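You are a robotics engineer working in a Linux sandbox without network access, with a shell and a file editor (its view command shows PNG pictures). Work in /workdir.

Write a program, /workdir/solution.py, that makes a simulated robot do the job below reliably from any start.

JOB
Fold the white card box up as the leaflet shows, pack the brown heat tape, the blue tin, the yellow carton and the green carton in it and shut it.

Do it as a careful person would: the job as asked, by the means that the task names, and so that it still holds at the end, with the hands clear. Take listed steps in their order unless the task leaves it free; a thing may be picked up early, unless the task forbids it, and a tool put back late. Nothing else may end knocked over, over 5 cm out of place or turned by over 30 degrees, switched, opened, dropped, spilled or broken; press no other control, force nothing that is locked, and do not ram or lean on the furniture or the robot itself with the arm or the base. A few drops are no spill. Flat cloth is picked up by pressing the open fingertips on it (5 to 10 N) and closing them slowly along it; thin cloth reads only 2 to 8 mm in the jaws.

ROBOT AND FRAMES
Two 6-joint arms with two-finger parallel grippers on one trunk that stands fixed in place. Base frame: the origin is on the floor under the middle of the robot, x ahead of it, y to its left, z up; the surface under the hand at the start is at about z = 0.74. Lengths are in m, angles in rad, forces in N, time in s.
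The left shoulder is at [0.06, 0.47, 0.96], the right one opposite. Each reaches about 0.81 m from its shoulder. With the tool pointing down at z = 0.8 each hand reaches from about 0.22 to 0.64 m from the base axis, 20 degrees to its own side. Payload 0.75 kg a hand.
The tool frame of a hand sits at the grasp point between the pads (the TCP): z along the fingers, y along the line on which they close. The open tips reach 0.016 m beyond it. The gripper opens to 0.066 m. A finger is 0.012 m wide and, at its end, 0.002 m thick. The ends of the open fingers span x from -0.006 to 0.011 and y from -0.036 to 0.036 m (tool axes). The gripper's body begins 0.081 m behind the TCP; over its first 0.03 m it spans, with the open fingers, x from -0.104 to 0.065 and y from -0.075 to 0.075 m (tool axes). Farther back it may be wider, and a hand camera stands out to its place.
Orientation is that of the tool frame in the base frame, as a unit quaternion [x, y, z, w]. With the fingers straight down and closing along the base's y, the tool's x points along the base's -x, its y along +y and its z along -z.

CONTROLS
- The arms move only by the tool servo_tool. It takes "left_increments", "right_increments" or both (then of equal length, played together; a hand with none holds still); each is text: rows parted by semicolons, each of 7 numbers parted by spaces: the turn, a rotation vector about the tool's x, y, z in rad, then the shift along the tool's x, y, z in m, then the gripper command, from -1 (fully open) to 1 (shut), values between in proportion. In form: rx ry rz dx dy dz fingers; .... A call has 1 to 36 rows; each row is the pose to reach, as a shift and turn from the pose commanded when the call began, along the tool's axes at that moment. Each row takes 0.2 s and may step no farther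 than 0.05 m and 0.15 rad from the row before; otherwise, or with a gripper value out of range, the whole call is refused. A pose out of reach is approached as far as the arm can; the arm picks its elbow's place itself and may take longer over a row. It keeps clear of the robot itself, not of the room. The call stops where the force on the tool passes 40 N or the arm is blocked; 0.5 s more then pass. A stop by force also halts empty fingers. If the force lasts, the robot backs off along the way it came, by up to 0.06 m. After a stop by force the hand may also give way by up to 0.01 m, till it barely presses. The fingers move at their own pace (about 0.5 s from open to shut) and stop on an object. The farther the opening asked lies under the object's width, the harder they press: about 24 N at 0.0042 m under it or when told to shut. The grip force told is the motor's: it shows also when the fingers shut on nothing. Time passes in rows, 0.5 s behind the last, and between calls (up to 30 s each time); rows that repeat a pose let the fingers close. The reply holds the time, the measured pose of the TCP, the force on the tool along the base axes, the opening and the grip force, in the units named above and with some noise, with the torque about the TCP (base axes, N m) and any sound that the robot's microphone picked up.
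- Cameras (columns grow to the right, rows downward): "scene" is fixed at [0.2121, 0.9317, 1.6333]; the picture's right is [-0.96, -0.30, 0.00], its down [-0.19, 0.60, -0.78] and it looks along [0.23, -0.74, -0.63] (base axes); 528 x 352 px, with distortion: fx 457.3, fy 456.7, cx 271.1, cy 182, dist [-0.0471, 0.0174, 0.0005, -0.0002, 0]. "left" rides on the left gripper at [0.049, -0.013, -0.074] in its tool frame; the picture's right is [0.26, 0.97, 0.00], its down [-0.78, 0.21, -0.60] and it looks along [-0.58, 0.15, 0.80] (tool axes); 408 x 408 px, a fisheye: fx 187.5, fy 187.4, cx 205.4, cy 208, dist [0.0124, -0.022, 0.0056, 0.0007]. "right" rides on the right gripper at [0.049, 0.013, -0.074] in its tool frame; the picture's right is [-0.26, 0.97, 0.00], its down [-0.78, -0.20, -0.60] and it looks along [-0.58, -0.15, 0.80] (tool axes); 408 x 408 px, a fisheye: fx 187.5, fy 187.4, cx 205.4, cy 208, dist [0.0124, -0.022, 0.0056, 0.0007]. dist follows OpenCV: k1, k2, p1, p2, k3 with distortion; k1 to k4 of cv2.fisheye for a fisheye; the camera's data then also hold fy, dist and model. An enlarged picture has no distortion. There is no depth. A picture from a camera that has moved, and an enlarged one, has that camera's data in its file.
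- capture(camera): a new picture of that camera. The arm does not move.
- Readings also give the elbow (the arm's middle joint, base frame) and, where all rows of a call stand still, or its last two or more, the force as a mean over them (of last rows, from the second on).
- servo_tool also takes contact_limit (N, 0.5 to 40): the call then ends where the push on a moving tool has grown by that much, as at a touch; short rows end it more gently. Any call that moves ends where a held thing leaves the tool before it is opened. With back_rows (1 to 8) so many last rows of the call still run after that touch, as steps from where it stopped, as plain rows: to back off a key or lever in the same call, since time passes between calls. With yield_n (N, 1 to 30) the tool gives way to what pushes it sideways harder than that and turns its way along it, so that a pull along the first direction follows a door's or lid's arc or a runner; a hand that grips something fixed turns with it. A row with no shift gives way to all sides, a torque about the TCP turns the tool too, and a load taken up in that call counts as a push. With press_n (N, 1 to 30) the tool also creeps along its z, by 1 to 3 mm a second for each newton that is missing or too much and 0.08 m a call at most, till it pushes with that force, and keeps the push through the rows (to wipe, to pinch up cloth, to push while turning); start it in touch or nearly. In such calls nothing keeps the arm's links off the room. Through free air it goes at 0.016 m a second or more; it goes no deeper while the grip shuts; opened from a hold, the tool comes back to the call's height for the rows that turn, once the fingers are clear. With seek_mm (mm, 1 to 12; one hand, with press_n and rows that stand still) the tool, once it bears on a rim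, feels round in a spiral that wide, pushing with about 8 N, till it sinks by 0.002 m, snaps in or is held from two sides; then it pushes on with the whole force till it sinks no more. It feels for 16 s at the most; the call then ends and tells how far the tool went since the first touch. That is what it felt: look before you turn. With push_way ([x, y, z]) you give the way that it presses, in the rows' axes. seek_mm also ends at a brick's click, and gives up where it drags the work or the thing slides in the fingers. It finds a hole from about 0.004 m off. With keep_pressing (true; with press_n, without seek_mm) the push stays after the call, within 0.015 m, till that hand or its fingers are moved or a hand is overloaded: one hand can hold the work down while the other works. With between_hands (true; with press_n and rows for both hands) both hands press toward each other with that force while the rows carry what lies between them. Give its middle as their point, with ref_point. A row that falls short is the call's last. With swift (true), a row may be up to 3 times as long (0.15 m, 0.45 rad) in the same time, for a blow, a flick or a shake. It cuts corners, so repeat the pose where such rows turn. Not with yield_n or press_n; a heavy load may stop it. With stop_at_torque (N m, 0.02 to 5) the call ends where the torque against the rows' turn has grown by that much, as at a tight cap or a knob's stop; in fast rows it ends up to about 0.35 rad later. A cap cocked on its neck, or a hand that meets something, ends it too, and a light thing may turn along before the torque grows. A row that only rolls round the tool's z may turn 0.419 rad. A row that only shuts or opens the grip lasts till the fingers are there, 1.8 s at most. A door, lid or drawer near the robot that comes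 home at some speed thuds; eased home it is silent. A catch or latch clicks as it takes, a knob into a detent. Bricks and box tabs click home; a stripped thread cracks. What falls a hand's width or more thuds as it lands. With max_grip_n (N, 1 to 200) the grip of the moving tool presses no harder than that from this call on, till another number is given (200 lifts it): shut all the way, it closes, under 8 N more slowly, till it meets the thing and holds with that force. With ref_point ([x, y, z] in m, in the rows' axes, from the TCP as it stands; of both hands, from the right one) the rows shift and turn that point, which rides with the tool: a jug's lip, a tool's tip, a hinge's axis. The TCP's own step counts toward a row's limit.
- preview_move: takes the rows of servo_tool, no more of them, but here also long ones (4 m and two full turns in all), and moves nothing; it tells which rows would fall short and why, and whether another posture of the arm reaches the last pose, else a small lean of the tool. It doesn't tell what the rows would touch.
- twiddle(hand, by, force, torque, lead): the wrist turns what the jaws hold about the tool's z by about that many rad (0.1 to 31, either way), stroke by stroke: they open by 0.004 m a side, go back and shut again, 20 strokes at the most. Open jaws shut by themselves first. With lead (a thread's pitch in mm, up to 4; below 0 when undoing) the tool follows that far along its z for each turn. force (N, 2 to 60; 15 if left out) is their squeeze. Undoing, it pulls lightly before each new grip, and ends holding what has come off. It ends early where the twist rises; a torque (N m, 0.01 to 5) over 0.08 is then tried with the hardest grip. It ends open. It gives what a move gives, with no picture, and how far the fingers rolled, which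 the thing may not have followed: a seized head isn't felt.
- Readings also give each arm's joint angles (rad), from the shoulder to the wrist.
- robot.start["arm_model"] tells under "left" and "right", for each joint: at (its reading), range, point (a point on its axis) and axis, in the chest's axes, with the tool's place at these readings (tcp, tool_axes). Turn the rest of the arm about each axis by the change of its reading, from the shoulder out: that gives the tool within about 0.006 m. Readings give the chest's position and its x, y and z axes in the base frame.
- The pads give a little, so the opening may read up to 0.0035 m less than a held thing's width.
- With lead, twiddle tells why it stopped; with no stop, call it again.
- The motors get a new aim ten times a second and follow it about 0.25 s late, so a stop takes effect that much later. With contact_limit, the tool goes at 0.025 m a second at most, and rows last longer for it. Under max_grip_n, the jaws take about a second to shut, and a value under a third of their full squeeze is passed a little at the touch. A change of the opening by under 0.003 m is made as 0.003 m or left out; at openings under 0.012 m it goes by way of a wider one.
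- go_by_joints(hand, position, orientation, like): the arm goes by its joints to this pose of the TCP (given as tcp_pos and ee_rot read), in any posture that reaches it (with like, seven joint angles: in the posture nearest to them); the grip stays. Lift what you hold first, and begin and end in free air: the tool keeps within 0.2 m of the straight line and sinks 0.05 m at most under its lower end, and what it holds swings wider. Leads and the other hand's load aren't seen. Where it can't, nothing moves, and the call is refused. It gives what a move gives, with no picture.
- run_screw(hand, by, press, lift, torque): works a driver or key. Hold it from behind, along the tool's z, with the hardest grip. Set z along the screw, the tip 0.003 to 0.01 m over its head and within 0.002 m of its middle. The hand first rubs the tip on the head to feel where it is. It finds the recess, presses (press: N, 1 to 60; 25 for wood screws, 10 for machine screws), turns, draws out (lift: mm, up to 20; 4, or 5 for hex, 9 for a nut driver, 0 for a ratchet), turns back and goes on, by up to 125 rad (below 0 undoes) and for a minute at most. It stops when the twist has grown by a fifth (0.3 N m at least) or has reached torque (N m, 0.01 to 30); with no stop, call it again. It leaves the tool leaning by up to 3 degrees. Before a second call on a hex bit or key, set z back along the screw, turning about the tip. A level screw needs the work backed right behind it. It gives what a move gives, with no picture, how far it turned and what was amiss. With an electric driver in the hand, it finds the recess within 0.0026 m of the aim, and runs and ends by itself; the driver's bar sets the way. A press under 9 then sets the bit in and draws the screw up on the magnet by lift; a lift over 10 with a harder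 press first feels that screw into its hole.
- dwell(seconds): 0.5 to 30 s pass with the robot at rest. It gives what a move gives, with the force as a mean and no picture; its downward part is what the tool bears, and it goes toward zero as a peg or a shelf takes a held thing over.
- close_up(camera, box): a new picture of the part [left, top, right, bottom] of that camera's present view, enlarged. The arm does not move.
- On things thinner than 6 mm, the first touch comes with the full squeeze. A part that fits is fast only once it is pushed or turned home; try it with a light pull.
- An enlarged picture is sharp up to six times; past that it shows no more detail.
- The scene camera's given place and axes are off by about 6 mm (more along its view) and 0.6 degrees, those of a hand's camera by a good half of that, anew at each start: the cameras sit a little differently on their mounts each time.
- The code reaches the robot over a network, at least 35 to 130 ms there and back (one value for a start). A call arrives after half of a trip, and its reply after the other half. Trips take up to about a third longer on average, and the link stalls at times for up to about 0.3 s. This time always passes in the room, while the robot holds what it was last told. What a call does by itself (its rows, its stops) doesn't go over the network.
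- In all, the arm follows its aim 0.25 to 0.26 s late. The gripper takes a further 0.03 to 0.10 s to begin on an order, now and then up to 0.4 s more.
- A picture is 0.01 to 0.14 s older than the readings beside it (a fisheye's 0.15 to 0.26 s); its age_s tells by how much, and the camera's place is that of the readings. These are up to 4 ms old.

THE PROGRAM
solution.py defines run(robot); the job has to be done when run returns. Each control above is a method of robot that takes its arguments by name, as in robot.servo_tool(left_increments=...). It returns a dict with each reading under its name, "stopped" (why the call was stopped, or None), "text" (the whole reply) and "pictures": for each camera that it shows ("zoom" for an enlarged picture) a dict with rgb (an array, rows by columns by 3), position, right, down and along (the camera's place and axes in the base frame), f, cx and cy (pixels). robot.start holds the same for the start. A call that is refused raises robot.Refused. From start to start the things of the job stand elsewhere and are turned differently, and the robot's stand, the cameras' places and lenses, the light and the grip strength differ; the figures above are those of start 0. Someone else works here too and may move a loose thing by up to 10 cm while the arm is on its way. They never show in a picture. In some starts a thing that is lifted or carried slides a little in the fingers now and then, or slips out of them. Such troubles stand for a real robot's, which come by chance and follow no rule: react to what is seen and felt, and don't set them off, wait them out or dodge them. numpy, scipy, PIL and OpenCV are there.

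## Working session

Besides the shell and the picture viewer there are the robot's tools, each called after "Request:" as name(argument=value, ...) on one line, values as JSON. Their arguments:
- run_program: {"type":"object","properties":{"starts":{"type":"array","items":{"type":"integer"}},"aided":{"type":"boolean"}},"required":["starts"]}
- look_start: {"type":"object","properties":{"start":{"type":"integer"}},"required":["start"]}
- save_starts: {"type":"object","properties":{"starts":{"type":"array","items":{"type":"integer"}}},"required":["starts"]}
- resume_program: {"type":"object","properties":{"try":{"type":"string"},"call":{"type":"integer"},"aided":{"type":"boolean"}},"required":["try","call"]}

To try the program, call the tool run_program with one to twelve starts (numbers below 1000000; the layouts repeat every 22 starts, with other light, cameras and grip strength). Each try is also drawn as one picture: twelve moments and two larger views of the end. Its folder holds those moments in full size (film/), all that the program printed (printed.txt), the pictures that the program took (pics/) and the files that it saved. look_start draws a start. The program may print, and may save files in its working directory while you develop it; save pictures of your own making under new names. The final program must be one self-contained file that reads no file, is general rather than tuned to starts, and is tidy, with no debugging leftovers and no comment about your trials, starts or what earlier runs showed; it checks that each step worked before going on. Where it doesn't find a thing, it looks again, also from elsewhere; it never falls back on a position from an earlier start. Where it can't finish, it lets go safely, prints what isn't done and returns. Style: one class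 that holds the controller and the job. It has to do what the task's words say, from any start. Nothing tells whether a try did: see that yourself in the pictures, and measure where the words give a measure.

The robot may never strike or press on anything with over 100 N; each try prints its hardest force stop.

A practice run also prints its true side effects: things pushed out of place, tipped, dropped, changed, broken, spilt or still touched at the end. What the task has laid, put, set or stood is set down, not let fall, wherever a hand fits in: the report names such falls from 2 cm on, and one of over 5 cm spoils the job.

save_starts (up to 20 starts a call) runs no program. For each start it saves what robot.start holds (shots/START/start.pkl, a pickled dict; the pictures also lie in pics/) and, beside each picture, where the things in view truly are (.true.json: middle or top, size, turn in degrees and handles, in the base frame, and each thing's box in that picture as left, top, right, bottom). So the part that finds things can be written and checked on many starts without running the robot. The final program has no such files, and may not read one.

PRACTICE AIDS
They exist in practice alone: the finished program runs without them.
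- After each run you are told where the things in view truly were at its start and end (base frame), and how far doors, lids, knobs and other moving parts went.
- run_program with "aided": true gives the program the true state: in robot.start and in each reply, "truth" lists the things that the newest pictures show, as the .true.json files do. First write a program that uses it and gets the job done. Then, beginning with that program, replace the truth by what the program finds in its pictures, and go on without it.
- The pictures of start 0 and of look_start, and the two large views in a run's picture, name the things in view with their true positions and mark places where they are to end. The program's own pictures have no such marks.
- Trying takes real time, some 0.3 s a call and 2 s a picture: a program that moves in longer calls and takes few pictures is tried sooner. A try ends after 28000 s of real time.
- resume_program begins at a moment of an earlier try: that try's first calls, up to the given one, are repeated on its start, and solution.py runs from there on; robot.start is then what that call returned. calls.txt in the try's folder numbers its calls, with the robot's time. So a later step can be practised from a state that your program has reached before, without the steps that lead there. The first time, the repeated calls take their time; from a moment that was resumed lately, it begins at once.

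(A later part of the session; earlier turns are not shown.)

```bash
cd /workdir; sed -n 430,830p src/c_job.py
```

```text
        self.move(speed=0.05, hold=3, braced=True, left=path)
        self.move(speed=0.05, hold=1, braced=True, left=[self.astride(a, 28, 0.048, 0, 4) for a in np.linspace(upright, over, 6)])
        self.peek('left', 'down')
        self.move(speed=0.04, hold=2, left=[pinch((89, 84, 38), 22, 2), pinch((90, 90, 48), 8, 3), pinch((90, 92, 60), -5, 5)])
        self.note('low', 'left'); self.peek('left', 'low')
        grip = pinch((90, 92, 60), -5, 0)
        outer = apply(grip[0], TIP + self.crease('front', towards=-X).outer * grip[1] / 2 * Y)
        for pry in range(4):
            width = self.opening['left']
            if pry:
                self.move(speed=0.03, hold=2, left=[leaned(3, width, 0), leaned(-6, width + MM, 0)])
                self.move(speed=0.03, hold=2, left=leaned(-6, width, 6 * MM))
            self.move(speed=0.02, hold=4, left=[leaned(lean, w, 6 * MM) for lean, w in zip((-2, 1, 3, 4), np.linspace(width, 9 * MM, 5)[1:])])
            self.note('pried', 'left'); self.peek('left', 'pried')
            if self.opening['left'] < 10 * MM:
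                break
        self.move(speed=0.02, hold=4, left=leaned(-5, 9 * MM, 6 * MM))
        self.note('back', 'left'); self.peek('left', 'back')
        held = leaned(0, 9 * MM, 0)[0]
        self.move(speed=0.03, hold=2, left=[(held, 12 * MM), (shift(10 * MM * Z) @ held, 14 * MM), (shift(22 * MM * Z) @ held, JAW_MAX)])
        self.move(speed=0.08, hold=2, left=shift(65 * MM * Z) @ held)
        for name, angle, spread in zip(FRONT, (70, 65, 75), (14, 12, 20)):
            self.expect(name, angle, spread)
        for side in '+-':
            self.expect('front ear' + side, 89, 3)
        self.look('left')

    def seat_front(self, attempt):
        """Press the rolled wall down till its tabs click home."""
        self.stand_by('right')
        on = self.at((0, 0.066, 0.0405), self.leaning('left', 0))
        self.reach('left', shift(8 * MM * Z) @ on, JAW_MAX)
        self.settle('left', within=1.5 * MM, tries=1)
        self.move(speed=0.015, hold=4, left=[on] + [(on, None, -force * Z) for force in np.linspace(0, 20 + 4 * attempt, 5)])
        self.note('seat', 'left'); self.peek('left', 'seat')
        self.let_go('left')
        self.seated = attempt > 1 or self.heard.count('click') >= 2
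        for name in FRONT:
            self.expect(name, 90, 2)

    def fold_front(self):
        self.heard, self.seated = '', False
        self.until('raising the front wall', lambda: self.fold('front') > 25, self.raise_front, FRONT)
        self.until('rolling the front wall over', lambda: self.fold('front') > 82 and self.front_shape().sum() > 255, self.roll_front, FRONT)
        self.until('locking the front wall', lambda: self.seated, self.seat_front)
        for hand in HANDS:
            self.stand_by(hand)

    # ------------------------------------------------------------ the back wall and the lid

    def raise_back(self, attempt):
        """Swing the lid and the back wall up by the near wing."""
        top, rest = 76, 45

        def pinch(back, opening=0.0, up=0.0):
            R = self.box()[:3, :3] @ self.leaning('right', np.interp(back, (0, top), (10, -18)))
            tip = apply(self.frames_with(back=back)['wing-'], (-0.0963, -0.16, 0)) + R[:, 2] * 6 * MM + up * Z
            return pose(R, tip - R @ TIP), opening

        start = self.fold('back')
        self.reach('right', *pinch(start, 0.03, 0.04))
        self.hold_down('left', 0.03, 0.02, lean=26, opening=0.04, force=14)
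        self.move(speed=0.05, right=pinch(start, 0.03))
        self.move(speed=0.01, grip=8, hold=4, right=pinch(start, 0, MM))
        self.move(speed=0.05, grip=8, hold=25, right=[pinch(a) for a in np.linspace(start, top, 11)])
        self.note('lifted', 'right'); self.peek('right', 'lifted')
        self.move(speed=0.06, grip=8, right=[pinch(a) for a in np.linspace(top, rest, 5)])
        free = pinch(rest)[0]
        self.move(speed=0.06, hold=2, right=[(free, 0.025), shift(self.box()[:3, :3] @ (0, 0.025, 0.03)) @ free])
        self.expect('back', 33, 7)
        self.expect('lid', 0, 3)
        self.expect('wing-', 91, 4)
        self.look('right', MM)

    def bring_lid(self):
        """Push the back wall upright and the lid most of the way over, while the left hand keeps the box in place."""
        R = self.box()[:3, :3] @ self.leaning('right', 55)

        def under(back, lid):
            end = apply(self.frames_with(back=back, lid=lid)['lid'], (0, -0.244, -CARD / 2))
            return pose(R, end - R @ np.array([-8.2, 0, -4]) * MM), 0.04

        def behind(back, lid, along, force=0.0):
            frame = self.frames_with(back=back, lid=lid)['lid']
            return pose(R, apply(frame, (0, -0.1097 - along, -CARD / 2 - 4 * MM)) - R @ TIP), 0.04, force * frame[:3, 2]

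        steady = self.leaning('left', 42)
        self.reach('left', self.at((0, 0.068, 0.075), steady), 0.05, hold=2)
        self.expect('back', self.fold('back'), 4)
        self.look('left')
        on = self.at((0, 0.068, 0.043), steady)
        self.move(speed=0.03, hold=1, left=[on, (on, 0.05, self.box()[:3, :3] @ (0, -2, -12))])
        back = self.fold('back')
        first = under(back - 6, 0)
        self.reach('right', shift(self.box()[:3, :3] @ (0, -0.02, 0.005)) @ first[0], 0.04)
        self.move(speed=0.06, hold=2, right=[first, under(back, 0), under(back + 6, 4), under(back + 13, 9),
                                             behind(back + 20, 14, 0.113), behind(back + 26, 14, 0.08), behind(66, 12, 0.05, 1)])
        self.move(speed=0.05, hold=2, right=[behind(*a, 0.048, 2) for a in ((78, 16), (88, 32), (90, 45), (90, 58), (90, 72))])
        self.expect('back', 88, 2)
        self.expect('lid', 66, 6)
        for side in '+-':
            self.expect('back ear' + side, 90, 2)
        self.move(speed=0.03, hold=1, left=[(shift(MM * Y) @ on, 0.05), self.at((0, 0.095, 0.065), steady)])

    def roof(self, lid, flap, wider=0.0, up=0.0):
        """The left hand astride the lid's end: one fingertip on the lid, the other on the flap."""
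        frames = self.frames_with(back=89, lid=lid, flap=flap)
        on_lid, on_flap = apply(frames['lid'], (0, -0.2266, -CARD / 2)), apply(frames['flap'], (0, -0.2616, -CARD / 2))
        x = -self.box()[:3, 0]
        z = np.cross(x, unit(on_flap - on_lid))
        R = axes(-np.sign(z[2]) * z, x)
        return pose(R, (on_lid + on_flap) / 2 - up * R[:, 2] - R @ TIP), np.linalg.norm(on_flap - on_lid) + wider

    def tuck_flap(self):
        """With the right hand behind the back wall, the left bends the flap in past the front wall and presses the lid home."""
        forward_ = self.box()[:3, 1]

        def backstop(off, height, force=0.0):
            return self.at((0, -0.0765 - off, height), self.leaning('right', 48)), 0.05, force * forward_

        def bend(lid, flap, force, down=0.0):
            return *self.roof(lid, flap), -force * forward_ - down * Z

        flap = self.fold('flap')
        self.reach('left', *self.roof(self.fold('lid'), flap, 0.02, 0.04), hold=2)
        self.look('left')
        lid = self.fold('lid') + 4
        self.move(speed=0.03, hold=2, left=[self.roof(lid - 4, flap, 0.014, 0.025), self.roof(lid, flap, 0.014)])
        away = shift(8 * MM * (Z - forward_)) @ self.planned('right')
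        self.move(speed=0.05, hold=1, right=[away, backstop(0.012, 0.052), backstop(0.012, 0.03), backstop(0, 0.03)])
        self.peek('left', 'behind')
        self.move(speed=0.012, hold=3, left=[bend(70, flap, 0), bend(72, 108, 1.8)], right=[backstop(0, 0.03), backstop(0, 0.03, 1.8)])
        self.peek('left', 'bent')
        self.move(speed=0.02, hold=3, left=[bend(79, 108, 1.8), bend(85, 108, 1.8, 2)])
        self.peek('left', 'low')
        level = axes(-Z, -X)
        self.move(speed=0.02, hold=3, left=[bend(85, 108, 0, 1), (self.at((0, 0.057, 0.05), turn(-X * 8 * DEG) @ level), 0.03, -2 * Z),
                                            self.at((0, 0.054, 0.046), level), (self.at((0, 0.054, 0.0395), level), 0.03, -10 * Z)])
        self.note('pressed', 'left'); self.peek('left', 'pressed')
        self.move(speed=0.05, right=(shift(0.02 * Z - 0.03 * forward_) @ self.planned('right'), 0.05))

    def shut_lid(self, attempt):
        self.bring_lid()
        self.tuck_flap()
        self.let_go('left')
        for name, spread in (('back', 4), ('lid', 6), ('flap', 2), ('wing+', 2), ('wing-', 2)):
            self.expect(name, 90, spread)
        self.overlook('left')
        self.look('left')

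    # ------------------------------------------------------------ the things to pack

    def find_items(self):
        """Look over the table, from one place after another, till all the things to pack have been seen."""
        best = {item.name: 0.0 for item in self.items}
        for hand, ahead in (('left', 22), ('right', 22), ('left', 0), ('right', 0), ('left', -15), ('right', 35)):
            self.overlook(hand, ahead)
            view = self.picture(hand)
            for item in self.items:
                place, fill = self.see_item(view, item, np.array([0.48, 0.05, TABLE_Z]), 0.36)
                self.tell(item, place, fill)
                if fill > best[item.name]:
                    item.pose, best[item.name] = self.resting(place), fill
            if min(best.values()) > 0.5:
                break
        missing = [name for name, fill in best.items() if fill < 0.33]
        if missing:
            raise Trouble(f'the {missing[0]} cannot be found')
        self.free_x = max(self.free_x, *(item.pose[0, 3] for item in self.items))

    def resting(self, place):
        """A thing's pose with its foot on the box's floor or on the table, whichever is under it."""
        inside = covers(0, apply(inv(self.box()), place[None, :3, 3]))[0]
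        return shift((TABLE_Z + inside * CARD - place[2, 3]) * Z) @ place

    def grasp(self, place, heading, lean, height=4 * MM):
        """Tool pose at a thing in this place, leaning towards the heading, where the hand's camera is."""
        R = turn(Z * heading) @ turn(Y * lean * DEG) @ axes(-Z, X)
        return pose(R, place[:3, 3] + (height + 5 * MM * np.sin(lean * DEG)) * Z - R @ TIP)

    def room(self, hand, tool, opening, item):
        """How much room a hand has in this pose among the box, the other things and the stands behind them."""
        if not in_reach(self.arm[hand], tool):
            return -np.inf
        fingers, body = apply(tool, finger_points(opening)), apply(tool, HAND_BODY)
        frames, others = self.frames(), [other for other in self.items if other is not item]
        return min(distance_to_box(frames, fingers[fingers[:, 2] > TABLE_Z + 0.012]), distance_to_box(frames, body) - 6 * MM,
                   body[:, 2].min() - TABLE_Z - 0.02, self.free_x + 0.04 - (body[:, 0] - 0.55 * (body[:, 2] - TABLE_Z)).max(),
                   *(distance_to_item(other, fingers) for other in others))

    def best_hold(self, item, start, goal, carried):
        """The hand, and its heading and lean at the start and at the goal, that leave most room; None if there is none."""
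        def costs(hand, place, heading, opening):
            rooms = {lean: self.room(hand, self.grasp(place, heading, lean, height), opening, item) for lean in leans}
            return {lean: abs(lean - 12) / 2 + 6 * max(6 - room / MM, 0) for lean, room in rooms.items() if room > 0}

        options = []
        leans, height = (range(0, 31, 6), 4 * MM) if carried else (range(0, 46, 9), ITEM_HEIGHT)
        openings = item.width + np.array([14, 6]) * MM if carried else (item.span, item.span)
        for hand in HANDS:
            home = np.arctan2(*(self.arm[hand].point[1] - start[:3, 3])[1::-1])
            headings = home + np.arange(-3, 4) * 20 * DEG
            if carried and not item.round:
                headings = rotvec(start)[2] + np.array([0, np.pi])
            for heading in (h for h in headings if abs(wrap(h - home)) < 110 * DEG):
                turned = rotvec(goal)[2] + SIDE[hand] * np.pi / 2 if carried else heading
                starts = costs(hand, start, heading, openings[0])
                ends = costs(hand, goal, turned, openings[1]) if starts else {}
                options += [SimpleNamespace(cost=starts[a] + ends[b] + abs(a - b) + 8 * abs(wrap(heading - turned)), hand=hand,
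                                            heading=heading, turned=turned, lean=a, end=b, height=height, opening=openings[0])
                            for a in starts for b in ends if not carried or abs(a - b) < 7]
        return min(options, key=lambda option: option.cost, default=None)

    def see_again(self, hand, item, near):
        """Where a thing lies that should be near this pose. Glare can hide it, so the camera may try another side."""
        here, seen = self.planned(hand), []
        for roll in (0, 35, -35):
            if roll:
                self.travel(hand, [(self.lifted(hand, here @ pose(turn(Z * roll * DEG)), 15 * MM), JAW_MAX)], hold=3)
            seen.append(self.see_item(self.picture(hand), item, near[:3, 3], 0.04))
            self.tell(item, *seen[-1])
            if not 0.1 < seen[-1][1] < 0.5:
                break
        place, fill = max(seen, key=lambda found: found[1])
        if fill < 0.35:
            raise Setback('it is not where it was')
        return place

    def approach(self, item, hold):
        """Bring a hand down to a thing, after a close look has shown that it still lies there."""
        hand = hold.hand
        self.note_plan(item, hold)
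        self.stand_by(OTHER[hand])
        self.reach(hand, self.lifted(hand, self.grasp(item.pose, hold.heading, hold.lean), 45 * MM), JAW_MAX, hold=3)
        place = self.see_again(hand, item, item.pose)
        turned = 0 if item.round else wrap(2 * rotvec(place @ inv(item.pose))[2]) / 2
        if np.linalg.norm(gap(place, item.pose)[:3]) > 12 * MM or abs(turned) > 12 * DEG:
            raise Setback('it has been moved')
        item.pose, hold.heading = place, hold.heading + turned
        self.move(speed=0.06, hold=1, **{hand: (self.grasp(place, hold.heading, hold.lean, 23 * MM), hold.opening)})
        self.settle(hand, within=1.5 * MM)
        self.move(speed=0.04, hold=1, **{hand: self.grasp(place, hold.heading, hold.lean, hold.height)})
        self.settle(hand, within=2 * MM, tries=1)
        self.note('at', hand)

    def leave(self, hand, item, place):
        """Lift a hand off a thing, and see where that has come to lie."""
        start = self.planned(hand)
        self.move(speed=0.08, hold=3, **{hand: [start, self.lifted(hand, start, 45 * MM), (self.lifted(hand, start, 60 * MM), JAW_MAX)]})
        item.pose = self.see_again(hand, item, place)

    def free_track(self, item, step):
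        """Whether a thing can slide so far without meeting the box, the other things or what lies around."""
        x, y, _ = item.pose[:3, 3] + step
        if x > self.free_x or not min(-0.16, item.pose[1, 3]) <= y <= max(0.25, item.pose[1, 3]):
            return False
        track = np.concatenate([item_rim(item, shift(t * step) @ item.pose) for t in np.linspace(0.3, 1, 6)])
        return (all(distance_to_item(other, track) > 3 * MM for other in self.items if other is not item)
                and distance_to_box(self.frames(), track + CARD / 2 * Z) > 2 * MM)

    def shove(self, item, suits):
        """Slide a thing under the fingertips to the nearest free place that suits."""
        ways = [turn(Z * angle) @ X for angle in np.arange(0, 360, 15) * DEG]
        for step in (far * way for far in np.arange(0.015, 0.17, 0.01) for way in ways):
            goal = shift(step) @ item.pose
            hold = self.free_track(item, step) and suits(goal) and self.best_hold(item, item.pose, goal, carried=False)
            if hold:
                break
        else:
            raise Trouble(f'there is no free place for the {item.name}')
        self.approach(item, hold)
        start, end = self.planned(hold.hand), self.grasp(goal, hold.heading, hold.end, hold.height)
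        push = 2 * unit(step) - 5 * Z
        self.move(speed=0.05, hold=2, **{hold.hand: [(start, None, -5 * Z), (blend(start, end, 0.1), None, push), (end, None, push)]})
        self.note('shoved', hold.hand)
        self.leave(hold.hand, item, goal)

    def check_hold(self, hand, item):
        if not -6 * MM < self.opening[hand] - item.width < 5 * MM:
            raise Setback('it is not in the fingers')

    def carry(self, item, goal, hold):
        """Take a thing, carry it just over the height of the box's walls, and set it down at the goal."""
        hand, in_box = hold.hand, inv(self.box()) @ goal
        self.approach(item, hold)
        self.play({hand: [(self.plan[hand], 0, np.zeros(3))]}, hold=6, max_grip_n=ITEM_GRIP)
        self.note('gripped', hand, item.width)
        self.check_hold(hand, item)
        self.carrying = True
        start, over = (shift((TABLE_Z + CARRY - place[2, 3]) * Z) @ place for place in (item.pose, goal))
        path = [self.grasp(start, hold.heading, hold.lean), self.grasp(over, hold.turned, hold.end)]
        u, v, _ = apply(inv(self.box()), item.pose[:3, 3])
        if u > 0.1 and v < -0.06:
            beside = shift(self.box()[:3, :3] @ (0.125 - u, -0.05 - v, 0)) @ start
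            path.insert(1, self.lifted(hand, self.grasp(beside, rotvec(goal)[2] + SIDE[hand] * 115 * DEG, max(hold.lean, hold.end)), 0))
        in_hand = apply(inv(self.tool(hand)), item.pose[:3, 3])
        in_hand[1] = 0
        higher = shift(self.miss(hand)[2] * Z)
        self.move(speed=0.1, hold=3, grip=ITEM_GRIP, **{hand: [higher @ stop for stop in path]})
        self.check_hold(hand, item)
        view = self.look(hand)
        held, fill = self.see_item(view, item, apply(self.tool(hand), in_hand), 0.015)
        self.tell(item, held, fill)
        slid = apply(inv(self.tool(hand)), held[:3, 3])[0] - in_hand[0]
        if fill > 0.4 and abs(slid) > 4 * MM:
            in_hand[0] += slid
        goal = self.box() @ in_box
        down = self.grasp(goal, hold.turned, hold.end)
        down = shift(goal[:3, 3] - apply(down, in_hand)) @ down
        self.move(speed=0.05, hold=1, grip=ITEM_GRIP, **{hand: [shift(40 * MM * Z) @ down, shift(22 * MM * Z) @ down]})
        self.settle(hand, within=1.2 * MM, max_grip_n=ITEM_GRIP)
        self.move(speed=0.03, hold=2, grip=ITEM_GRIP, **{hand: [down, (down, 0, -2 * Z)]})
        self.note('down', hand)
        self.carrying = False
        self.move(speed=0.03, hold=3, **{hand: (down, item.width + 6 * MM)})
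        self.leave(hand, item, goal)

    def bring(self, what, item, done, move):
        """Move a thing till it is where it is wanted, finding everything anew if it gets lost on the way."""
        def step(attempt):
            try:
                move(item)
            except Setback as setback:
                print(f'{what}: {setback}')
                self.withdraw()
                self.find_box()
                self.find_items()

        self.until(what, lambda: done(item), step, tries=8)

    def clear_way(self, places):
        """Set aside the things that lie where the blank or the fingers will be at these working places."""
        poses = [blend(a, b, t) for a, b in zip([self.box()] + places, places) for t in np.linspace(0.2, 1, 5)]
        swept = np.concatenate([apply(box, RIMS.at) for box in poses] + [apply(box, FINGER_SPOTS) for box in places])
        for item in self.items:
            self.bring(f'setting the {item.name} aside', item, lambda item: distance_to_item(item, swept) > 3 * MM,
                       lambda item: self.shove(item, lambda place: distance_to_item(item, swept, place) > 10 * MM))

    def inside(self, item, place):
        u, v = np.abs(apply(inv(self.box()), item_corners(item, place))[:, :2] - (0, -5 * MM)).max(0)
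        return u < 70 * MM and v < 63 * MM

    def slot(self, item):
        """The free place in the box that is nearest to the one meant for a thing."""
        steps = sorted(((u, v) for u in np.arange(-0.07, 0.071, 0.005) for v in np.arange(-0.07, 0.071, 0.005)), key=np.linalg.norm)
        for step in steps:
            goal = self.box() @ shift((*(item.slot + step), CARD / 2))
            place = goal @ pose(turn(Z * np.pi / 2))
            if self.inside(item, place) and all(distance_to_item(other, item_rim(item, place)) > 2 * MM for other in self.items if other is not item):
                return goal
        raise Trouble(f'there is no room in the box for the {item.name}')

    def packed(self, item):
        """In its place in the box, or in the box where the fingers cannot get at it."""
        return self.inside(item, item.pose) and (np.linalg.norm(gap(item.pose, self.slot(item))[:2]) < 12 * MM
                                                 or not self.best_hold(item, item.pose, self.slot(item), carried=True))

    def pack_item(self, item):
        def handy(place):
            nearby = [shift(5 * MM * way) @ place for way in (X, -X, Y, -Y)]
            return all(self.best_hold(item, start, goal, carried=True) for start in nearby)

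        goal = self.slot(item)
        hold = self.best_hold(item, item.pose, goal, carried=True)
        if hold:
            self.carry(item, goal, hold)
        else:
            self.shove(item, handy)

    def pack(self):
        self.find_items()
        for item in self.items:
            self.bring(f'packing the {item.name}', item, self.packed, self.pack_item)
        for hand in HANDS:
            self.stand_by(hand)

    # ------------------------------------------------------------ the job

    def prepare_table(self):
        self.get_bearings()
        x = np.clip(self.box()[0, 3], 0.372, 0.388)
        self.places = [pose(turn(Z * yaw * DEG), (x, y, TABLE_Z + CARD / 2)) for y, yaw in ((0.063, -5), (0.105, 0), (0.06, -5))]
        self.find_items()
        self.clear_way(self.places)
        self.slide_box(self.places[0])

    def make_lid(self):
        self.slide_box(self.places[1])
        self.crease_lid()
        self.slide_box(self.places[2])
        self.until('raising the back wall', lambda: self.fold('back') > 22, self.raise_back, ['back', 'lid'])

    def shut(self):
        self.until('shutting the lid', lambda: self.fold('back') > 80 and self.fold('back') + self.fold('lid') > 174,
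                   self.shut_lid, ['back', 'lid'], tries=3)

    def steps(self):
        return [('making room', self.prepare_table), ('folding the sides', self.fold_sides), ('folding the ears', self.fold_ears),
                ('folding the front wall', self.fold_front), ('folding the back wall and the lid', self.make_lid),
                ('packing', self.pack), ('shutting the box', self.shut)]
```

```bash
cd /workdir; cat src/dev.py; cat exp/e50.py; cat exp/e42.py; cat exp/all.py; cat dev/t26.py
```

```text
# ================================================================ development only
import pickle, os, sys, traceback
np.set_printoptions(precision=1, suppress=True, linewidth=200, floatmode='fixed')
TRUE_NAMES = {'front wall': 'front', 'wall top': 'top', 'inner wall': 'inner', 'back wall': 'back', 'lid': 'lid', 'lid flap': 'flap',
              'left side': 'side+', 'right side': 'side-', 'left front ear': 'front ear+', 'right front ear': 'front ear-',
              'left back ear': 'back ear+', 'right back ear': 'back ear-', 'left lid wing': 'wing+', 'right lid wing': 'wing-'}
SNAPS, LOOKS, LOG = {}, [], []
HELP, PEEK = True, True


def log(*a):
    LOG.append(' '.join(map(str, a)))


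class Counter:
    def __init__(self, robot, n=0):
        self._r, self.n, self.last = robot, n, robot.start
        self.start, self.Refused = robot.start, robot.Refused

    def __getattr__(self, k):
        def f(**kw):
            self.n += 1
            self.last = getattr(self._r, k)(**kw)
            return self.last
        return f


class Dev(BoxPacker):
    verbose, stage = False, 0

    def truth(self):
        out = {}
        for t in self.robot.last.get('truth') or []:
            n = t['name'].replace('white card box ', '')
            if n in TRUE_NAMES: out[TRUE_NAMES[n]] = t['now']
            elif t['name'] == 'white card box': out['box'] = t
            else: out[t['name']] = t
        return out

    def trial(self, attempt, how):
        r = np.random.default_rng(int(abs(self.x[SLOT['left']][0]) * 1e9) + self.robot.n)
        how['skew'] = r.choice([0, 4])
        return (r.choice([0, .6, 1.2]),)

    def picture(self, hand):
        self.view = BoxPacker.picture(self, hand)
        return self.view

    def look(self, hand, slid=3 * MM):
        before = pickle.dumps(self.state()); failed = None; who = sys._getframe(1).f_code.co_name
        try: BoxPacker.look(self, hand, slid)
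        except Setback as e: failed = e
        t, view, b = self.truth(), self.view, self.x[SLOT['box']]
        share = view.hit @ view.rims.weight / (view.rims.weight.sum() + 3)
        LOOKS.append(dict(n=self.robot.n, who=who, hand=hand, slid=slid, state=before, truth=t))
        s = '#%d %s %s %.0f %.0f %.1f fit %.2f/%.0f' % (self.robot.n, who, hand[0], b[0] * 1000, b[1] * 1000, b[5] / DEG, share, view.rims.weight.sum())
        if 'box' in t:
            c = t['box']['centre']; yaw = wrap((t['box']['yaw'] - 180) * DEG)
            s += ' (T%+.0f %+.0f %+.0f%s)' % ((c[0] - b[0]) * 1000, (c[1] - b[1]) * 1000, (yaw - b[5]) / DEG, ' tilt %s' % t['box']['tilt'] if t['box']['tilt'] else '')
        bad = False
        for n in PANELS.names[1:]:
            a = t.get(n, self.fold(n)); said = self.__dict__.setdefault('said', {})
            off = n in t and abs(self.fold(n) - a) > 2.5
            if abs(a - said.get(n, 0)) > 1.4 or off:
                s += ' | %s %s%.0f' % (n, '%.0f/T' % self.fold(n) if off else '' if n in t else '~', a); said[n] = a
            if HELP and n in t and abs(self.fold(n) - a) > 4: self.expect(n, a, 1.5); bad = True
        log(s + (' FAILED' if failed else '')); self.snap()
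        if failed or bad: self.overlay(view, who)
        if failed and HELP and 'box' in t and np.linalg.norm(b[:2] - c[:2]) < .015 and slid < .03:
            for n in PANELS.names[1:]:
                if n in t: self.expect(n, t[n], 1)
            self.fit_box(view); failed = None
        if failed: raise failed
        return view

    def overlay(self, view, tag):
        im = cv2.resize(view.rgb[:, :, ::-1], None, fx=2, fy=2, interpolation=cv2.INTER_CUBIC)
        if hasattr(view, 'hit'):
            for p, hit in zip(view.rims.pixels, view.hit):
                cv2.circle(im, tuple(int(round((c + .5) * 2 - .5)) for c in p), 1, (0, 200, 0) if hit else (0, 0, 255), -1)
        cv2.imwrite('o%03d_%s.jpg' % (self.robot.n, tag), im)

    def peek(self, hand, tag):
        if not PEEK: return
        n0 = len(self.heard); self.listen(self.robot.capture(camera=hand)); tag += self.heard[n0:]; t = self.truth(); said = self.__dict__.setdefault('said', {}); s = ''
        for n in PANELS.names[1:]:
            if n in t and abs(t[n] - said.get(n, 0)) > 1.4: s += ' | %s %.0f' % (n, t[n]); said[n] = t[n]
        if 'box' in t:
            d = (t['box']['centre'][:2] - self.box()[:2, 3]) * 1000
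            s += ' (T%+.0f %+.0f%s)' % (*d, ' tilt %s' % t['box']['tilt'] if t['box']['tilt'] else '')
        log('  #%d %s%s' % (self.robot.n, tag, s)); self.snap()

    def tell(self, item, place, fill):
        t = self.truth().get(item.name); s = ''
        if t: s = ' (T%+.0f %+.0f %+.0f%s tilt %s)' % (*(t['centre'] - place[:3, 3] - .008 * Z) * 1000, '' if item.round else ' %+.0f' % (wrap(2 * (t['yaw'] * DEG - rotvec(place)[2])) / 2 / DEG), t['tilt'])
        log('  #%d %s %s %.0f %.0f fill %.2f%s box %s' % (self.robot.n, sys._getframe(1 + (sys._getframe(1).f_code.co_name == 'see_again')).f_code.co_name, item.name.split()[0], *place[:2, 3] * 1000, fill, s, apply(inv(self.box()), place[:3, 3])[:2] * 1000))

    def note_plan(self, item, p):
        log('  plan', item.name, p.hand, 'heading %.0f>%.0f lean %d>%d cost %.0f' % (p.heading / DEG, p.turned / DEG, p.lean, p.end, p.cost))

    def after_call(self, aims):
        self.snap()
        if self.verbose:
            B = self.box()
            log('  #%d' % self.robot.n, *['%s tip %s miss %s w %.1f/%.0fN F %s' % (h[0], apply(inv(B) @ self.tool(h), TIP) * 1000, B[:3, :3].T @ self.miss(h) * 1000, self.opening[h] * 1000, self.reply[h + '_grip_force'], B[:3, :3].T @ self.reply[h + '_force']) for h in aims])
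        for line in self.reply['text'].split('\n'):
            if any(w in line for w in ('sound', 'click', 'thud', 'heard', 'short')): log('  #%d' % self.robot.n, line[:200])
        if self.reply['stopped']: log('  #%d STOP' % self.robot.n, [f.name for f in traceback.extract_stack()][-5:-2], self.reply['stopped'][:100])

    def state(self):
        d = {k: v for k, v in self.__dict__.items() if k not in ('robot', 'view', 'reply', 'items')}
        d['reply'] = {k: v for k, v in self.reply.items() if k not in ('pictures', 'truth', 'arm_model')}
        d['items'] = [i.pose for i in self.items]
        return d

    def snap(self):
        SNAPS[self.robot.n] = pickle.dumps((self.robot.n, self.state()))

    def save(self, tag):
        self.snap(); log('CHECKPOINT', tag, 'call', self.robot.n, 't', self.reply['time_s'])
        import zlib
        open('snaps.z', 'wb').write(zlib.compress(pickle.dumps((SNAPS, LOOKS)), 1)); open('log.txt', 'w').write('\n'.join(LOG) + '\n')

    @classmethod
    def load(cls, robot, n, d):
        self = cls.__new__(cls); self.__dict__.update(d); self.robot = Counter(robot, n); self.items = make_items()
        for i, p in zip(self.items, d['items']): i.pose = p
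        return self

    def note(self, tag, hand, expect=None):
        B = self.box()[:3, :3].T
        log('   #%d %s %s w %.1f%s/%.0fN miss %s F %s' % (self.robot.n, tag, hand[0], self.opening[hand] * 1000, '' if expect is None else '(%.1f)' % (expect * 1000), self.reply[hand + '_grip_force'], B @ self.miss(hand) * 1000, np.round(B @ self.reply[hand + '_force']).astype(int)))

    def go(self, last=7):
        for k, (what, step) in enumerate(self.steps()):
            if self.stage <= k < last:
                step(); self.stage = k + 1; self.save(what)
        if last == 7: self.withdraw()


def run(robot):
    j = Dev.load(robot, *pickle.loads(CK)) if 'CK' in globals() else Dev(Counter(robot))
    try:
        job(j)
    except Exception as e:
        log(traceback.format_exc()[-900:]); print('FAIL stage', j.stage, repr(e))
    j.save('end')


def job(j):
    j.prepare_table(); j.stage = 1; j.save('room')
    j.fold_sides(); j.save('sides')
    j.lift_rim('left', FRONT[1:], 41.8 * MM, 36, towards=-X)
    j.stand_by('left')
    j.slide_box(j.places[1])
    j.crease_lid(); j.save('lid')
    j.withdraw()
    for h in HANDS: j.note('rest', h)


def job(j):
    j.free_x = .6
    j.go()


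def job(j):
    j.go()
"""lever strokes table from logs"""
import sys,re,glob
most=int(sys.argv[2]) if len(sys.argv)>2 else 3
rows={}
for d in sorted(glob.glob('/workdir/runs/%s*'%sys.argv[1])):
    L=open(d+'/log.txt').read().split('\n'); cnt={}; true={}
    for k,l in enumerate(L):
        m=re.match(r"\s+felt (\S+) card (\S+) table (\S+) low (\S+) clear (\S+)(.*)",l)
        if not m: continue
        sk=re.search(r"skew': (?:np.int64\()?(\d)",m[6]); t='\n'.join(L[k+1:k+6])
        a=re.search(r'#(\d+) squeezed \w w (\S+)\((\S+)\)/(\d+)N miss \[(.*?)\] F \[(.*?)\]',t); b=re.search(r'top \w w (\S+)\((\S+)\)/(\d+)N miss \[(.*?)\] F \[(.*?)\]',t); c=re.search(r'stroke .*',t)
        if not(a and b and c): continue
        name=m[1]; r=re.findall(r'\| (%s) (?:\S+/T|~)?(-?\d+)'%('top|inner' if name=='top' else re.escape(name)),c[0])
        for n,v in r: true[n]=int(v)
        res=true.get(name,0)+(true.get('inner',0) if name=='top' else 0)
        cnt[name]=cnt.get(name,0)+1
        if cnt[name]<=most: rows.setdefault(name,[]).append('s%-2s #%-3s c%+.1f t%+.1f low %s cl %s sk %s | dw %.1f %2sN Fz %s | top dw %.1f %sN -> %d'%(d.split('start')[1],a[1],float(m[2]),float(m[3]),m[4],m[5],sk[1] if sk else '',float(a[3])-float(a[2]),a[4],a[6].split()[2],float(b[2])-float(b[1]),b[3],res))
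for n,v in rows.items(): print(n); print('\n'.join(v))
```

```bash
cd /workdir; python3 dev/t26.py 068 3; diff <(sed -n '/def lever_up/,/def lift_rim/p' tmp/src_ctx8/c_job.py) /dev/null
```

```text
side-
s0  #50  c-1.0 t-0.7 low -2.4 cl 0.6 sk 4 | dw 0.1 14N Fz 19 | top dw 1.4 11N -> 14
s10 #50  c-0.6 t-0.7 low -2.3 cl 1.2 sk 0 | dw 2.6 14N Fz 20 | top dw 7.3 0N -> 3
s10 #59  c-0.6 t-0.6 low -3.4 cl 0.0 sk 0 | dw 1.7 15N Fz 22 | top dw 4.3 9N -> 16
s11 #53  c-0.3 t-0.5 low -3.0 cl 0.6 sk 0 | dw 1.9 16N Fz 23 | top dw 2.8 11N -> 14
s13 #66  c-0.9 t-0.7 low -2.5 cl 0.6 sk 4 | dw 8.2  1N Fz 26 | top dw 8.5 0N -> 0
s13 #75  c-0.8 t-0.7 low -2.6 cl 0.6 sk 4 | dw 7.5  1N Fz 27 | top dw 7.9 0N -> 0
s13 #84  c-0.9 t-0.7 low -3.0 cl 0.0 sk 4 | dw 7.9  1N Fz 27 | top dw 7.7 0N -> 0
s18 #69  c-0.9 t-1.0 low -2.8 cl 0.6 sk 0 | dw 2.5 15N Fz 20 | top dw 3.8 9N -> 14
s2  #50  c-1.1 t-1.2 low -2.2 cl 1.2 sk 4 | dw 1.9 15N Fz 20 | top dw 9.3 0N -> 0
s2  #59  c-1.1 t-1.2 low -3.5 cl 0.0 sk 0 | dw 3.0 15N Fz 20 | top dw 4.6 7N -> 14
s3  #69  c-0.8 t-0.8 low -2.2 cl 1.2 sk 4 | dw 0.7 16N Fz 23 | top dw 2.6 12N -> 14
s4  #51  c-0.5 t-0.8 low -3.6 cl 0.0 sk 4 | dw 3.9 16N Fz 20 | top dw 9.3 0N -> 7
s4  #60  c-0.7 t-0.6 low -2.7 cl 0.6 sk 4 | dw 1.1 15N Fz 21 | top dw 4.2 8N -> 18
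s5  #42  c-1.1 t-1.1 low -3.3 cl 0.0 sk 4 | dw 2.5 13N Fz 19 | top dw 7.9 0N -> 0
s5  #51  c-1.3 t-1.1 low -1.9 cl 1.2 sk 4 | dw 2.2 14N Fz 19 | top dw 8.0 0N -> 0
s5  #60  c-1.2 t-1.2 low -3.4 cl 0.0 sk 4 | dw 2.6 14N Fz 18 | top dw 11.0 0N -> 5
s6  #42  c-1.1 t-0.7 low -2.9 cl 0.0 sk 0 | dw 1.9 15N Fz 21 | top dw 4.5 10N -> 13
s8  #50  c-0.4 t-0.1 low -3.0 cl 0.0 sk 0 | dw 2.1 15N Fz 20 | top dw 4.8 10N -> 15
s9  #50  c-0.9 t-1.0 low -2.9 cl 0.6 sk 4 | dw 2.2 15N Fz 17 | top dw 4.3 11N -> 15
side+
s0  #98  c-1.3 t+0.7 low -0.4 cl 0.6 sk 0 | dw -1.2 14N Fz 27 | top dw 7.9 0N -> 0
s0  #107 c-1.2 t+0.6 low 0.0 cl 1.2 sk 4 | dw 4.3  8N Fz 27 | top dw 8.0 0N -> 0
s0  #116 c-1.6 t-1.3 low -1.9 cl 1.2 sk 0 | dw 0.5 14N Fz 27 | top dw 10.1 0N -> 10
s10 #100 c-0.6 t-0.6 low -2.7 cl 0.6 sk 4 | dw -0.6 14N Fz 19 | top dw 8.8 0N -> 0
s10 #109 c-0.8 t-0.8 low -2.2 cl 1.2 sk 0 | dw 0.2 14N Fz 23 | top dw 9.3 0N -> 0
s10 #134 c-0.5 t+1.4 low -1.1 cl 0.0 sk 4 | dw 6.0  5N Fz 26 | top dw 6.9 0N -> 0
s11 #82  c-0.5 t-0.6 low -2.2 cl 1.2 sk 4 | dw 1.0 14N Fz 20 | top dw 7.0 0N -> 0
s11 #91  c-0.6 t-0.4 low -2.5 cl 0.6 sk 4 | dw 1.0 14N Fz 21 | top dw 6.8 0N -> 0
s11 #100 c-0.6 t-0.5 low -3.2 cl 0.0 sk 0 | dw 1.5 15N Fz 22 | top dw 7.1 0N -> 0
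s13 #205 c-1.0 t+1.1 low -1.0 cl 0.0 sk 0 | dw 5.9  6N Fz 25 | top dw 6.8 0N -> 0
s13 #214 c-1.0 t+1.1 low -1.0 cl 0.0 sk 4 | dw 5.1  8N Fz 25 | top dw 7.7 0N -> 0
s13 #223 c-1.1 t-1.0 low -2.0 cl 1.2 sk 0 | dw 0.9 15N Fz 32 | top dw 8.8 0N -> 8
s18 #98  c-1.1 t-1.0 low -2.6 cl 0.6 sk 4 | dw 1.9 14N Fz 22 | top dw 7.4 0N -> 0
s18 #107 c-0.9 t-1.1 low -2.3 cl 1.2 sk 4 | dw 0.9 14N Fz 23 | top dw 6.9 0N -> 0
s18 #116 c-1.2 t-1.0 low -1.9 cl 1.2 sk 0 | dw 0.1 15N Fz 22 | top dw 8.4 0N -> 0
s2  #100 c-1.2 t-1.5 low -3.0 cl 0.6 sk 4 | dw 1.0 13N Fz 22 | top dw 6.7 0N -> 0
s2  #109 c-1.2 t-1.4 low -2.9 cl 0.6 sk 0 | dw 0.7 15N Fz 21 | top dw 6.7 0N -> 0
s2  #118 c-1.1 t-1.4 low -2.5 cl 1.2 sk 0 | dw 0.7 15N Fz 21 | top dw 6.4 0N -> 0
s3  #98  c-1.1 t-1.3 low -3.0 cl 0.6 sk 4 | dw 1.0 16N Fz 20 | top dw 7.3 0N -> 0
s3  #107 c-1.1 t-1.0 low -3.2 cl 0.0 sk 4 | dw 0.6 17N Fz 23 | top dw 6.8 0N -> 2
s3  #116 c-1.1 t-0.8 low -3.0 cl 0.0 sk 4 | dw 1.2 17N Fz 21 | top dw 7.1 0N -> 2
s4  #89  c-1.1 t-0.8 low -1.8 cl 1.2 sk 0 | dw 0.7 14N Fz 21 | top dw 6.4 0N -> 0
s4  #98  c-1.1 t-0.8 low -2.4 cl 0.6 sk 0 | dw 0.3 15N Fz 22 | top dw 7.0 0N -> 0
s4  #107 c-0.8 t-1.0 low -3.6 cl 0.0 sk 0 | dw 4.5 10N Fz 22 | top dw 8.0 0N -> 0
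s5  #110 c-1.4 t-1.2 low -1.9 cl 1.2 sk 4 | dw -0.3 13N Fz 20 | top dw 7.9 0N -> 0
s5  #119 c-1.4 t-1.3 low -2.6 cl 0.6 sk 0 | dw 0.6 13N Fz 22 | top dw 8.1 0N -> 0
s5  #128 c-1.4 t-1.3 low -2.6 cl 0.6 sk 4 | dw 0.5 13N Fz 18 | top dw 7.6 0N -> 0
s6  #71  c-1.1 t-1.1 low -2.1 cl 1.2 sk 0 | dw 0.7 14N Fz 21 | top dw 7.5 0N -> 0
s6  #80  c-1.2 t-1.2 low -2.1 cl 1.2 sk 4 | dw 0.7 14N Fz 21 | top dw 6.7 0N -> 0
s6  #89  c-1.1 t-1.0 low -3.2 cl 0.0 sk 0 | dw 0.8 15N Fz 21 | top dw 7.2 0N -> 0
s8  #90  c-0.3 t+2.0 low 0.2 cl 1.2 sk 4 | dw 5.9  8N Fz 29 | top dw 7.6 0N -> 0
s8  #99  c-0.4 t+2.0 low -1.0 cl 0.0 sk 4 | dw 5.1  8N Fz 26 | top dw 7.3 0N -> 0
s8  #108 c-0.5 t+2.0 low 0.2 cl 1.2 sk 4 | dw 4.8  9N Fz 29 | top dw 7.2 0N -> 0
s9  #79  c-1.3 t-1.4 low -2.9 cl 0.6 sk 0 | dw 1.9 14N Fz 22 | top dw 6.3 0N -> 0
s9  #88  c-1.4 t-1.3 low -3.3 cl 0.0 sk 0 | dw 1.2 16N Fz 21 | top dw 6.3 0N -> 0
s9  #97  c-1.4 t-1.5 low -3.4 cl 0.0 sk 0 | dw 1.2 13N Fz 22 | top dw 8.4 0N -> 0
top
s0  #201 c-1.4 t-1.5 low -3.2 cl 0.0 sk 4 | dw 6.8  4N Fz 30 | top dw 5.7 4N -> 8
s11 #204 c-0.7 t-0.9 low -2.6 cl 0.6 sk 0 | dw 2.6 16N Fz 20 | top dw 3.7 8N -> 14
s13 #330 c-1.2 t-1.1 low -1.8 cl 1.2 sk 4 | dw 8.7  1N Fz 27 | top dw 9.3 0N -> 0
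s13 #339 c-1.2 t-1.1 low -1.7 cl 1.2 sk 0 | dw 7.9  2N Fz 26 | top dw 8.5 0N -> 0
s3  #196 c-1.0 t-0.9 low -2.4 cl 0.6 sk 4 | dw 1.6 14N Fz 20 | top dw 4.5 10N -> 14
s8  #203 c-0.8 t-1.0 low -3.2 cl 0.0 sk 0 | dw 8.3  1N Fz 29 | top dw 8.7 0N -> 0
s8  #212 c-0.7 t-0.9 low -2.0 cl 1.2 sk 4 | dw 7.9  2N Fz 27 | top dw 8.7 0N -> 1
s8  #242 c-1.0 t-1.2 low -2.0 cl 1.2 sk 0 | dw 7.4  1N Fz 29 | top dw 10.2 0N -> -1
wing-
s0  #231 c-0.7 t-0.4 low -2.9 cl 0.6 sk 0 | dw 7.5  1N Fz 29 | top dw 8.5 0N -> 0
s0  #240 c-0.3 t-0.1 low -3.6 cl 0.0 sk 4 | dw 6.9  3N Fz 29 | top dw 8.9 0N -> 0
s0  #249 c-0.5 t-0.0 low -3.3 cl 0.0 sk 0 | dw 8.0  1N Fz 29 | top dw 9.2 0N -> 0
s11 #234 c-0.6 t-0.4 low -2.4 cl 1.2 sk 4 | dw 2.1 15N Fz 25 | top dw 4.1 10N -> 16
s13 #393 c-1.0 t-1.1 low -2.8 cl 1.2 sk 4 | dw 6.4  5N Fz 26 | top dw 7.5 0N -> 2
s13 #402 c-1.4 t-1.0 low -2.9 cl 0.6 sk 0 | dw 7.2  1N Fz 26 | top dw 7.1 0N -> 2
s13 #411 c-1.4 t-1.4 low -2.8 cl 1.2 sk 0 | dw 7.2  2N Fz 26 | top dw 7.2 0N -> 2
s3  #218 c-0.6 t-0.4 low -2.4 cl 1.2 sk 4 | dw 2.0 16N Fz 18 | top dw 4.5 10N -> 16
wing+
s11 #262 c-0.6 t-0.4 low -2.5 cl 1.2 sk 0 | dw 1.1 14N Fz 20 | top dw 7.3 0N -> 4
s11 #271 c-0.7 t-0.6 low -3.3 cl 0.6 sk 4 | dw 1.3 15N Fz 25 | top dw 5.4 4N -> 18
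s3  #246 c-1.0 t-1.2 low -4.3 cl 0.0 sk 0 | dw 7.0  2N Fz 19 | top dw 10.1 0N -> 0
s3  #255 c-1.2 t-1.1 low -3.8 cl 0.0 sk 0 | dw 2.3 16N Fz 20 | top dw 7.7 0N -> 4
s3  #264 c-1.4 t-1.2 low -3.8 cl 0.0 sk 0 | dw 3.1 16N Fz 21 | top dw 7.4 3N -> 17
flap
s11 #299 c-0.3 t-0.2 low -3.8 cl 0.0 sk 0 | dw 3.5 13N Fz 21 | top dw 3.1 11N -> 18
s3  #292 c-1.0 t-0.9 low -3.3 cl 0.6 sk 4 | dw 6.5  8N Fz 21 | top dw 8.9 0N -> 0
s3  #301 c-1.1 t-0.9 low -3.0 cl 0.6 sk 0 | dw 2.8 14N Fz 21 | top dw 4.2 11N -> 18
1,36d0
<     def lever_up(self, hand, name, width, start, high, **how):
<         """One stroke: a finger pins the card inside the crease, the other grips the panel's rim and rolls it up."""
<         inset, low, squeeze, press = 9 * MM, -3.3, 16, -16 * Z
< 
<         def rim(roll, angle):
<             corner = turn(-Y * angle * DEG) @ (width, 0, -CARD / 2) - (-inset, 0, CARD / 2)
<             across, _, up = turn(Y * roll * DEG) @ corner
<             return across - 0.095 * max(up, 0), up
< 
<         def stroke(roll):
<             angles = np.arange(roll, roll + 90)
<             opening = rim(roll, angles[np.argmin([abs(rim(roll, a)[1] - rim(low, start)[1]) for a in angles])])[0]
<             return self.footed(crease, roll, opening - MM, crease.inner, -inset, CARD / 2), opening - 8 * MM, press
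< 
<         crease, opening, wide = self.crease(name, **how), rim(low, start)[0], width + inset + 8 * MM
<         outside = opening - inset
<         above = self.footed(crease, -7, opening, crease.outer, outside + 4 * MM, 25 * MM)
<         if np.linalg.norm(gap(self.planned(hand), above)[:3]) > 30 * MM:
<             self.reach(hand, above, opening, hold=2)
<             self.look(hand)
<             crease = self.crease(name, **how)
<         self.move(speed=0.06, **{hand: [(self.footed(crease, -7, opening, crease.outer, outside + 4 * MM, h * MM), opening) for h in (22, 12)]})
<         self.move(speed=0.02, hold=1, **{hand: [
<             self.footed(crease, -7, opening, crease.outer, outside + 4 * MM, -CARD / 2),
<             self.footed(crease, -6, opening, crease.outer, outside - MM, -CARD / 2),
<             (self.footed(crease, low, opening, crease.inner, -inset - MM, CARD / 2), opening, press)]})
<         self.play({hand: [(self.plan[hand], opening - 8 * MM, press)]}, hold=3, max_grip_n=squeeze)
<         self.note('squeezed', hand, opening)
<         self.move(speed=0.07, grip=squeeze, **{hand: [stroke(roll) for roll in np.linspace(0, high, 8)]})
<         self.note('top', hand, stroke(high)[1] + 8 * MM)
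<         self.play({hand: [(self.plan[hand], self.opening[hand] + 2 * MM, press * t) for t in (1, 0.6, 0.3, 0)]})
<         self.move(speed=0.1, hold=2, **{hand: [
<             (self.footed(crease, high - 5, wide, crease.inner, -inset - 2 * MM, 4 * MM), wide),
<             self.footed(crease, 0, wide, crease.inner, -inset - 2 * MM, 25 * MM)]})
< 
<     def lift_rim(self, hand, names, width, high, **how):
```

```bash
cd /workdir; ls runs | tail -30; sed -n 1,60p runs/068_start6/log.txt | cut -c1-220
```

```text
062_start0
062_start1
062_start13
062_start18
062_start4
062_start8
063_start7
064_start7
065_start7
066_start7
067_start0
067_start1
067_start13
067_start18
067_start2
067_start3
067_start4
067_start8
068_start0
068_start10
068_start11
068_start13
068_start18
068_start2
068_start3
068_start4
068_start5
068_start6
068_start8
068_start9
#3 calibrate l 351 62 -3.5 fit 0.87/245 (T-12 -7 -1)
#6 calibrate l 348 67 -3.6 fit 0.96/227 (T-9 -12 -1)
#8 calibrate l 347 65 -3.9 fit 0.98/273 (T-8 -10 -1)
#10 calibrate l 347 66 -3.9 fit 0.94/137 (T-8 -11 -1)
#13 calibrate r 354 47 -3.8 fit 0.97/315 (T-15 +8 -1)
#16 calibrate r 348 44 -4.9 fit 0.99/262 (T-9 +11 -0)
#18 calibrate r 356 45 -6.4 fit 0.99/321 (T-17 +10 +1)
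#20 calibrate r 355 46 -6.5 fit 0.97/175 (T-16 +9 +2)
#23 get_bearings l 341 58 -4.9 fit 0.91/306 (T-2 -3 -0)
  #25 find_items brown 485 258 fill 0.68 (T+0 -2 +0 tilt 0) box [126.7 211.4]
  #25 find_items blue 571 36 fill 0.75 (T-2 -3 +0 tilt 0) box [231.7  -2.0]
  #25 find_items yellow 556 144 fill 0.87 (T-0 -3 +0 -0 tilt 0) box [207.5 104.3]
  #25 find_items green 562 -66 fill 0.82 (T-3 -4 +0 -0 tilt 0) box [ 230.6 -104.5]
#28 drag l 341 59 -5.0 fit 0.97/172 (T-2 -4 +0)
   #31 dragged l w 4.3/1N miss [ 3.4  3.0 -0.8] F [-10   5  11]
   #31 dragged r w 4.5/1N miss [ 0.2  0.2 -0.3] F [-10  -6   9]
#33 drag l 368 63 -4.5 fit 0.95/255 (T-2 -4 -0)
CHECKPOINT room call 35 t 70.4
#37 lever_up l 367 62 -4.7 fit 0.96/237 (T-1 -3 -0)
   felt side- card -1.05 table -0.72 low -2.9 clear 0.0 {'along': 0.045, 'lean': 5, 'skew': np.int64(0)}
   #42 squeezed l w 44.2(46.1)/15N miss [ 1.5  2.9 -1.2] F [-1  0 21]
   #43 top l w 38.9(43.4)/10N miss [-1.0  3.0 -3.6] F [-12   7  25]
#46 stroke l 372 60 -5.3 fit 0.96/223 (T-2 -3 +0) | side- 13
#49 hold_down r 373 60 -5.1 fit 0.97/188 (T-3 -3 +0)
   #53 follow l w 49.9/3N miss [-1.2  0.0  0.3] F [-7  0 -6]
   #54 follow l w 49.9/3N miss [0.7 0.5 2.2] F [-10   1  -4]
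   #55 follow l w 49.6/2N miss [9.5 0.3 1.3] F [-10   5   4]
   #56 follow l w 49.3/1N miss [2.4 1.1 0.3] F [-7  3  6]
   #57 follow l w 49.3/0N miss [-0.2  1.4  1.7] F [-8  5 15]
   #58 follow l w 49.3/0N miss [0.8 1.3 0.3] F [-9  7 15]
   #59 swung l w 49.4/2N miss [ 1.3  1.2 -0.6] F [-6  5 13]
  #60 over | side- 146 | front ear- -28 | back ear- -28 (T-3 -6)
#62 step l 372 59 -6.0 fit 0.90/225 (T-2 -5 +0) | side- 86 | front ear- -12 | back ear- -12
#66 lever_up l 373 60 -6.0 fit 0.96/166 (T-2 -5 -0) | side- ~88 | front ear- ~-14
   felt side+ card -1.09 table -1.10 low -2.1 clear 1.2 {'along': 0.045, 'lean': 10, 'skew': np.int64(0)}
   #71 squeezed l w 45.4(46.1)/14N miss [ 0.8  2.2 -1.2] F [-3  1 21]
   #72 top l w 36.0(43.5)/0N miss [-1.9  4.3 -3.0] F [ 7 -6 10]
#75 stroke l 369 61 -4.9 fit 0.96/162 (T-2 -5 -0)
   felt side+ card -1.21 table -1.19 low -2.1 clear 1.2 {'along': 0.045, 'lean': 10, 'skew': np.int64(4)}
   #80 squeezed l w 45.4(46.1)/14N miss [ 0.7  1.5 -1.4] F [ 1 -1 21]
   #81 top l w 36.8(43.5)/0N miss [-1.8  4.0 -2.7] F [ 6 -7  8]
#84 stroke l 365 61 -3.6 fit 0.97/156 (T-3 -4 -0)
   felt side+ card -1.10 table -1.03 low -3.2 clear 0.0 {'along': 0.045, 'lean': 10, 'skew': np.int64(0)}
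   #89 squeezed l w 45.3(46.1)/15N miss [ 0.4  1.9 -1.3] F [ 0 -2 21]
   #90 top l w 36.0(43.2)/0N miss [-1.4  4.8 -3.1] F [ 4 -5 11]
#93 stroke l 358 61 -2.1 fit 0.97/161 (T-2 -4 +0)
   felt side+ card -1.23 table -0.96 low -2.4 clear 0.6 {'along': 0.045, 'lean': 10, 'skew': np.int64(4)}
   #98 squeezed l w 45.0(46.1)/16N miss [ 1.1  1.7 -1.5] F [-4  3 21]
   #99 top l w 37.0(43.5)/0N miss [-2.2  5.1 -2.7] F [ 3 -4 10]
#102 stroke l 354 61 -0.2 fit 0.97/157 (T-3 -4 +0)
   felt side+ card -1.24 table -1.12 low -3.2 clear 0.0 {'along': 0.045, 'lean': 10, 'skew': np.int64(0)}
   #107 squeezed l w 44.8(46.1)/15N miss [ 1.2  0.7 -1.3] F [ 1  0 19]
   #108 top l w 36.3(43.4)/0N miss [-1.2  4.3 -2.9] F [ 4 -6 10]
#111 stroke l 349 62 1.3 fit 0.97/163 (T-3 -4 -0)
   felt side+ card -1.10 table -1.00 low -3.2 clear 0.0 {'along': 0.045, 'lean': 10, 'skew': np.int64(4)}
   #116 squeezed l w 45.6(46.1)/14N miss [ 0.6  3.1 -1.1] F [ 6 -6 19]
   #117 top l w 36.2(43.2)/0N miss [-0.7  4.9 -3.0] F [ 3 -3 12]
#120 stroke l 345 62 2.6 fit 0.97/156 (T-2 -5 -1)
   felt side+ card -1.15 table -0.94 low -3.1 clear 0.0 {'along': 0.045, 'lean': 10, 'skew': np.int64(0)}
   #125 squeezed l w 45.1(46.1)/14N miss [ 1.4 -0.1 -1.4] F [-3  2 22]
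```

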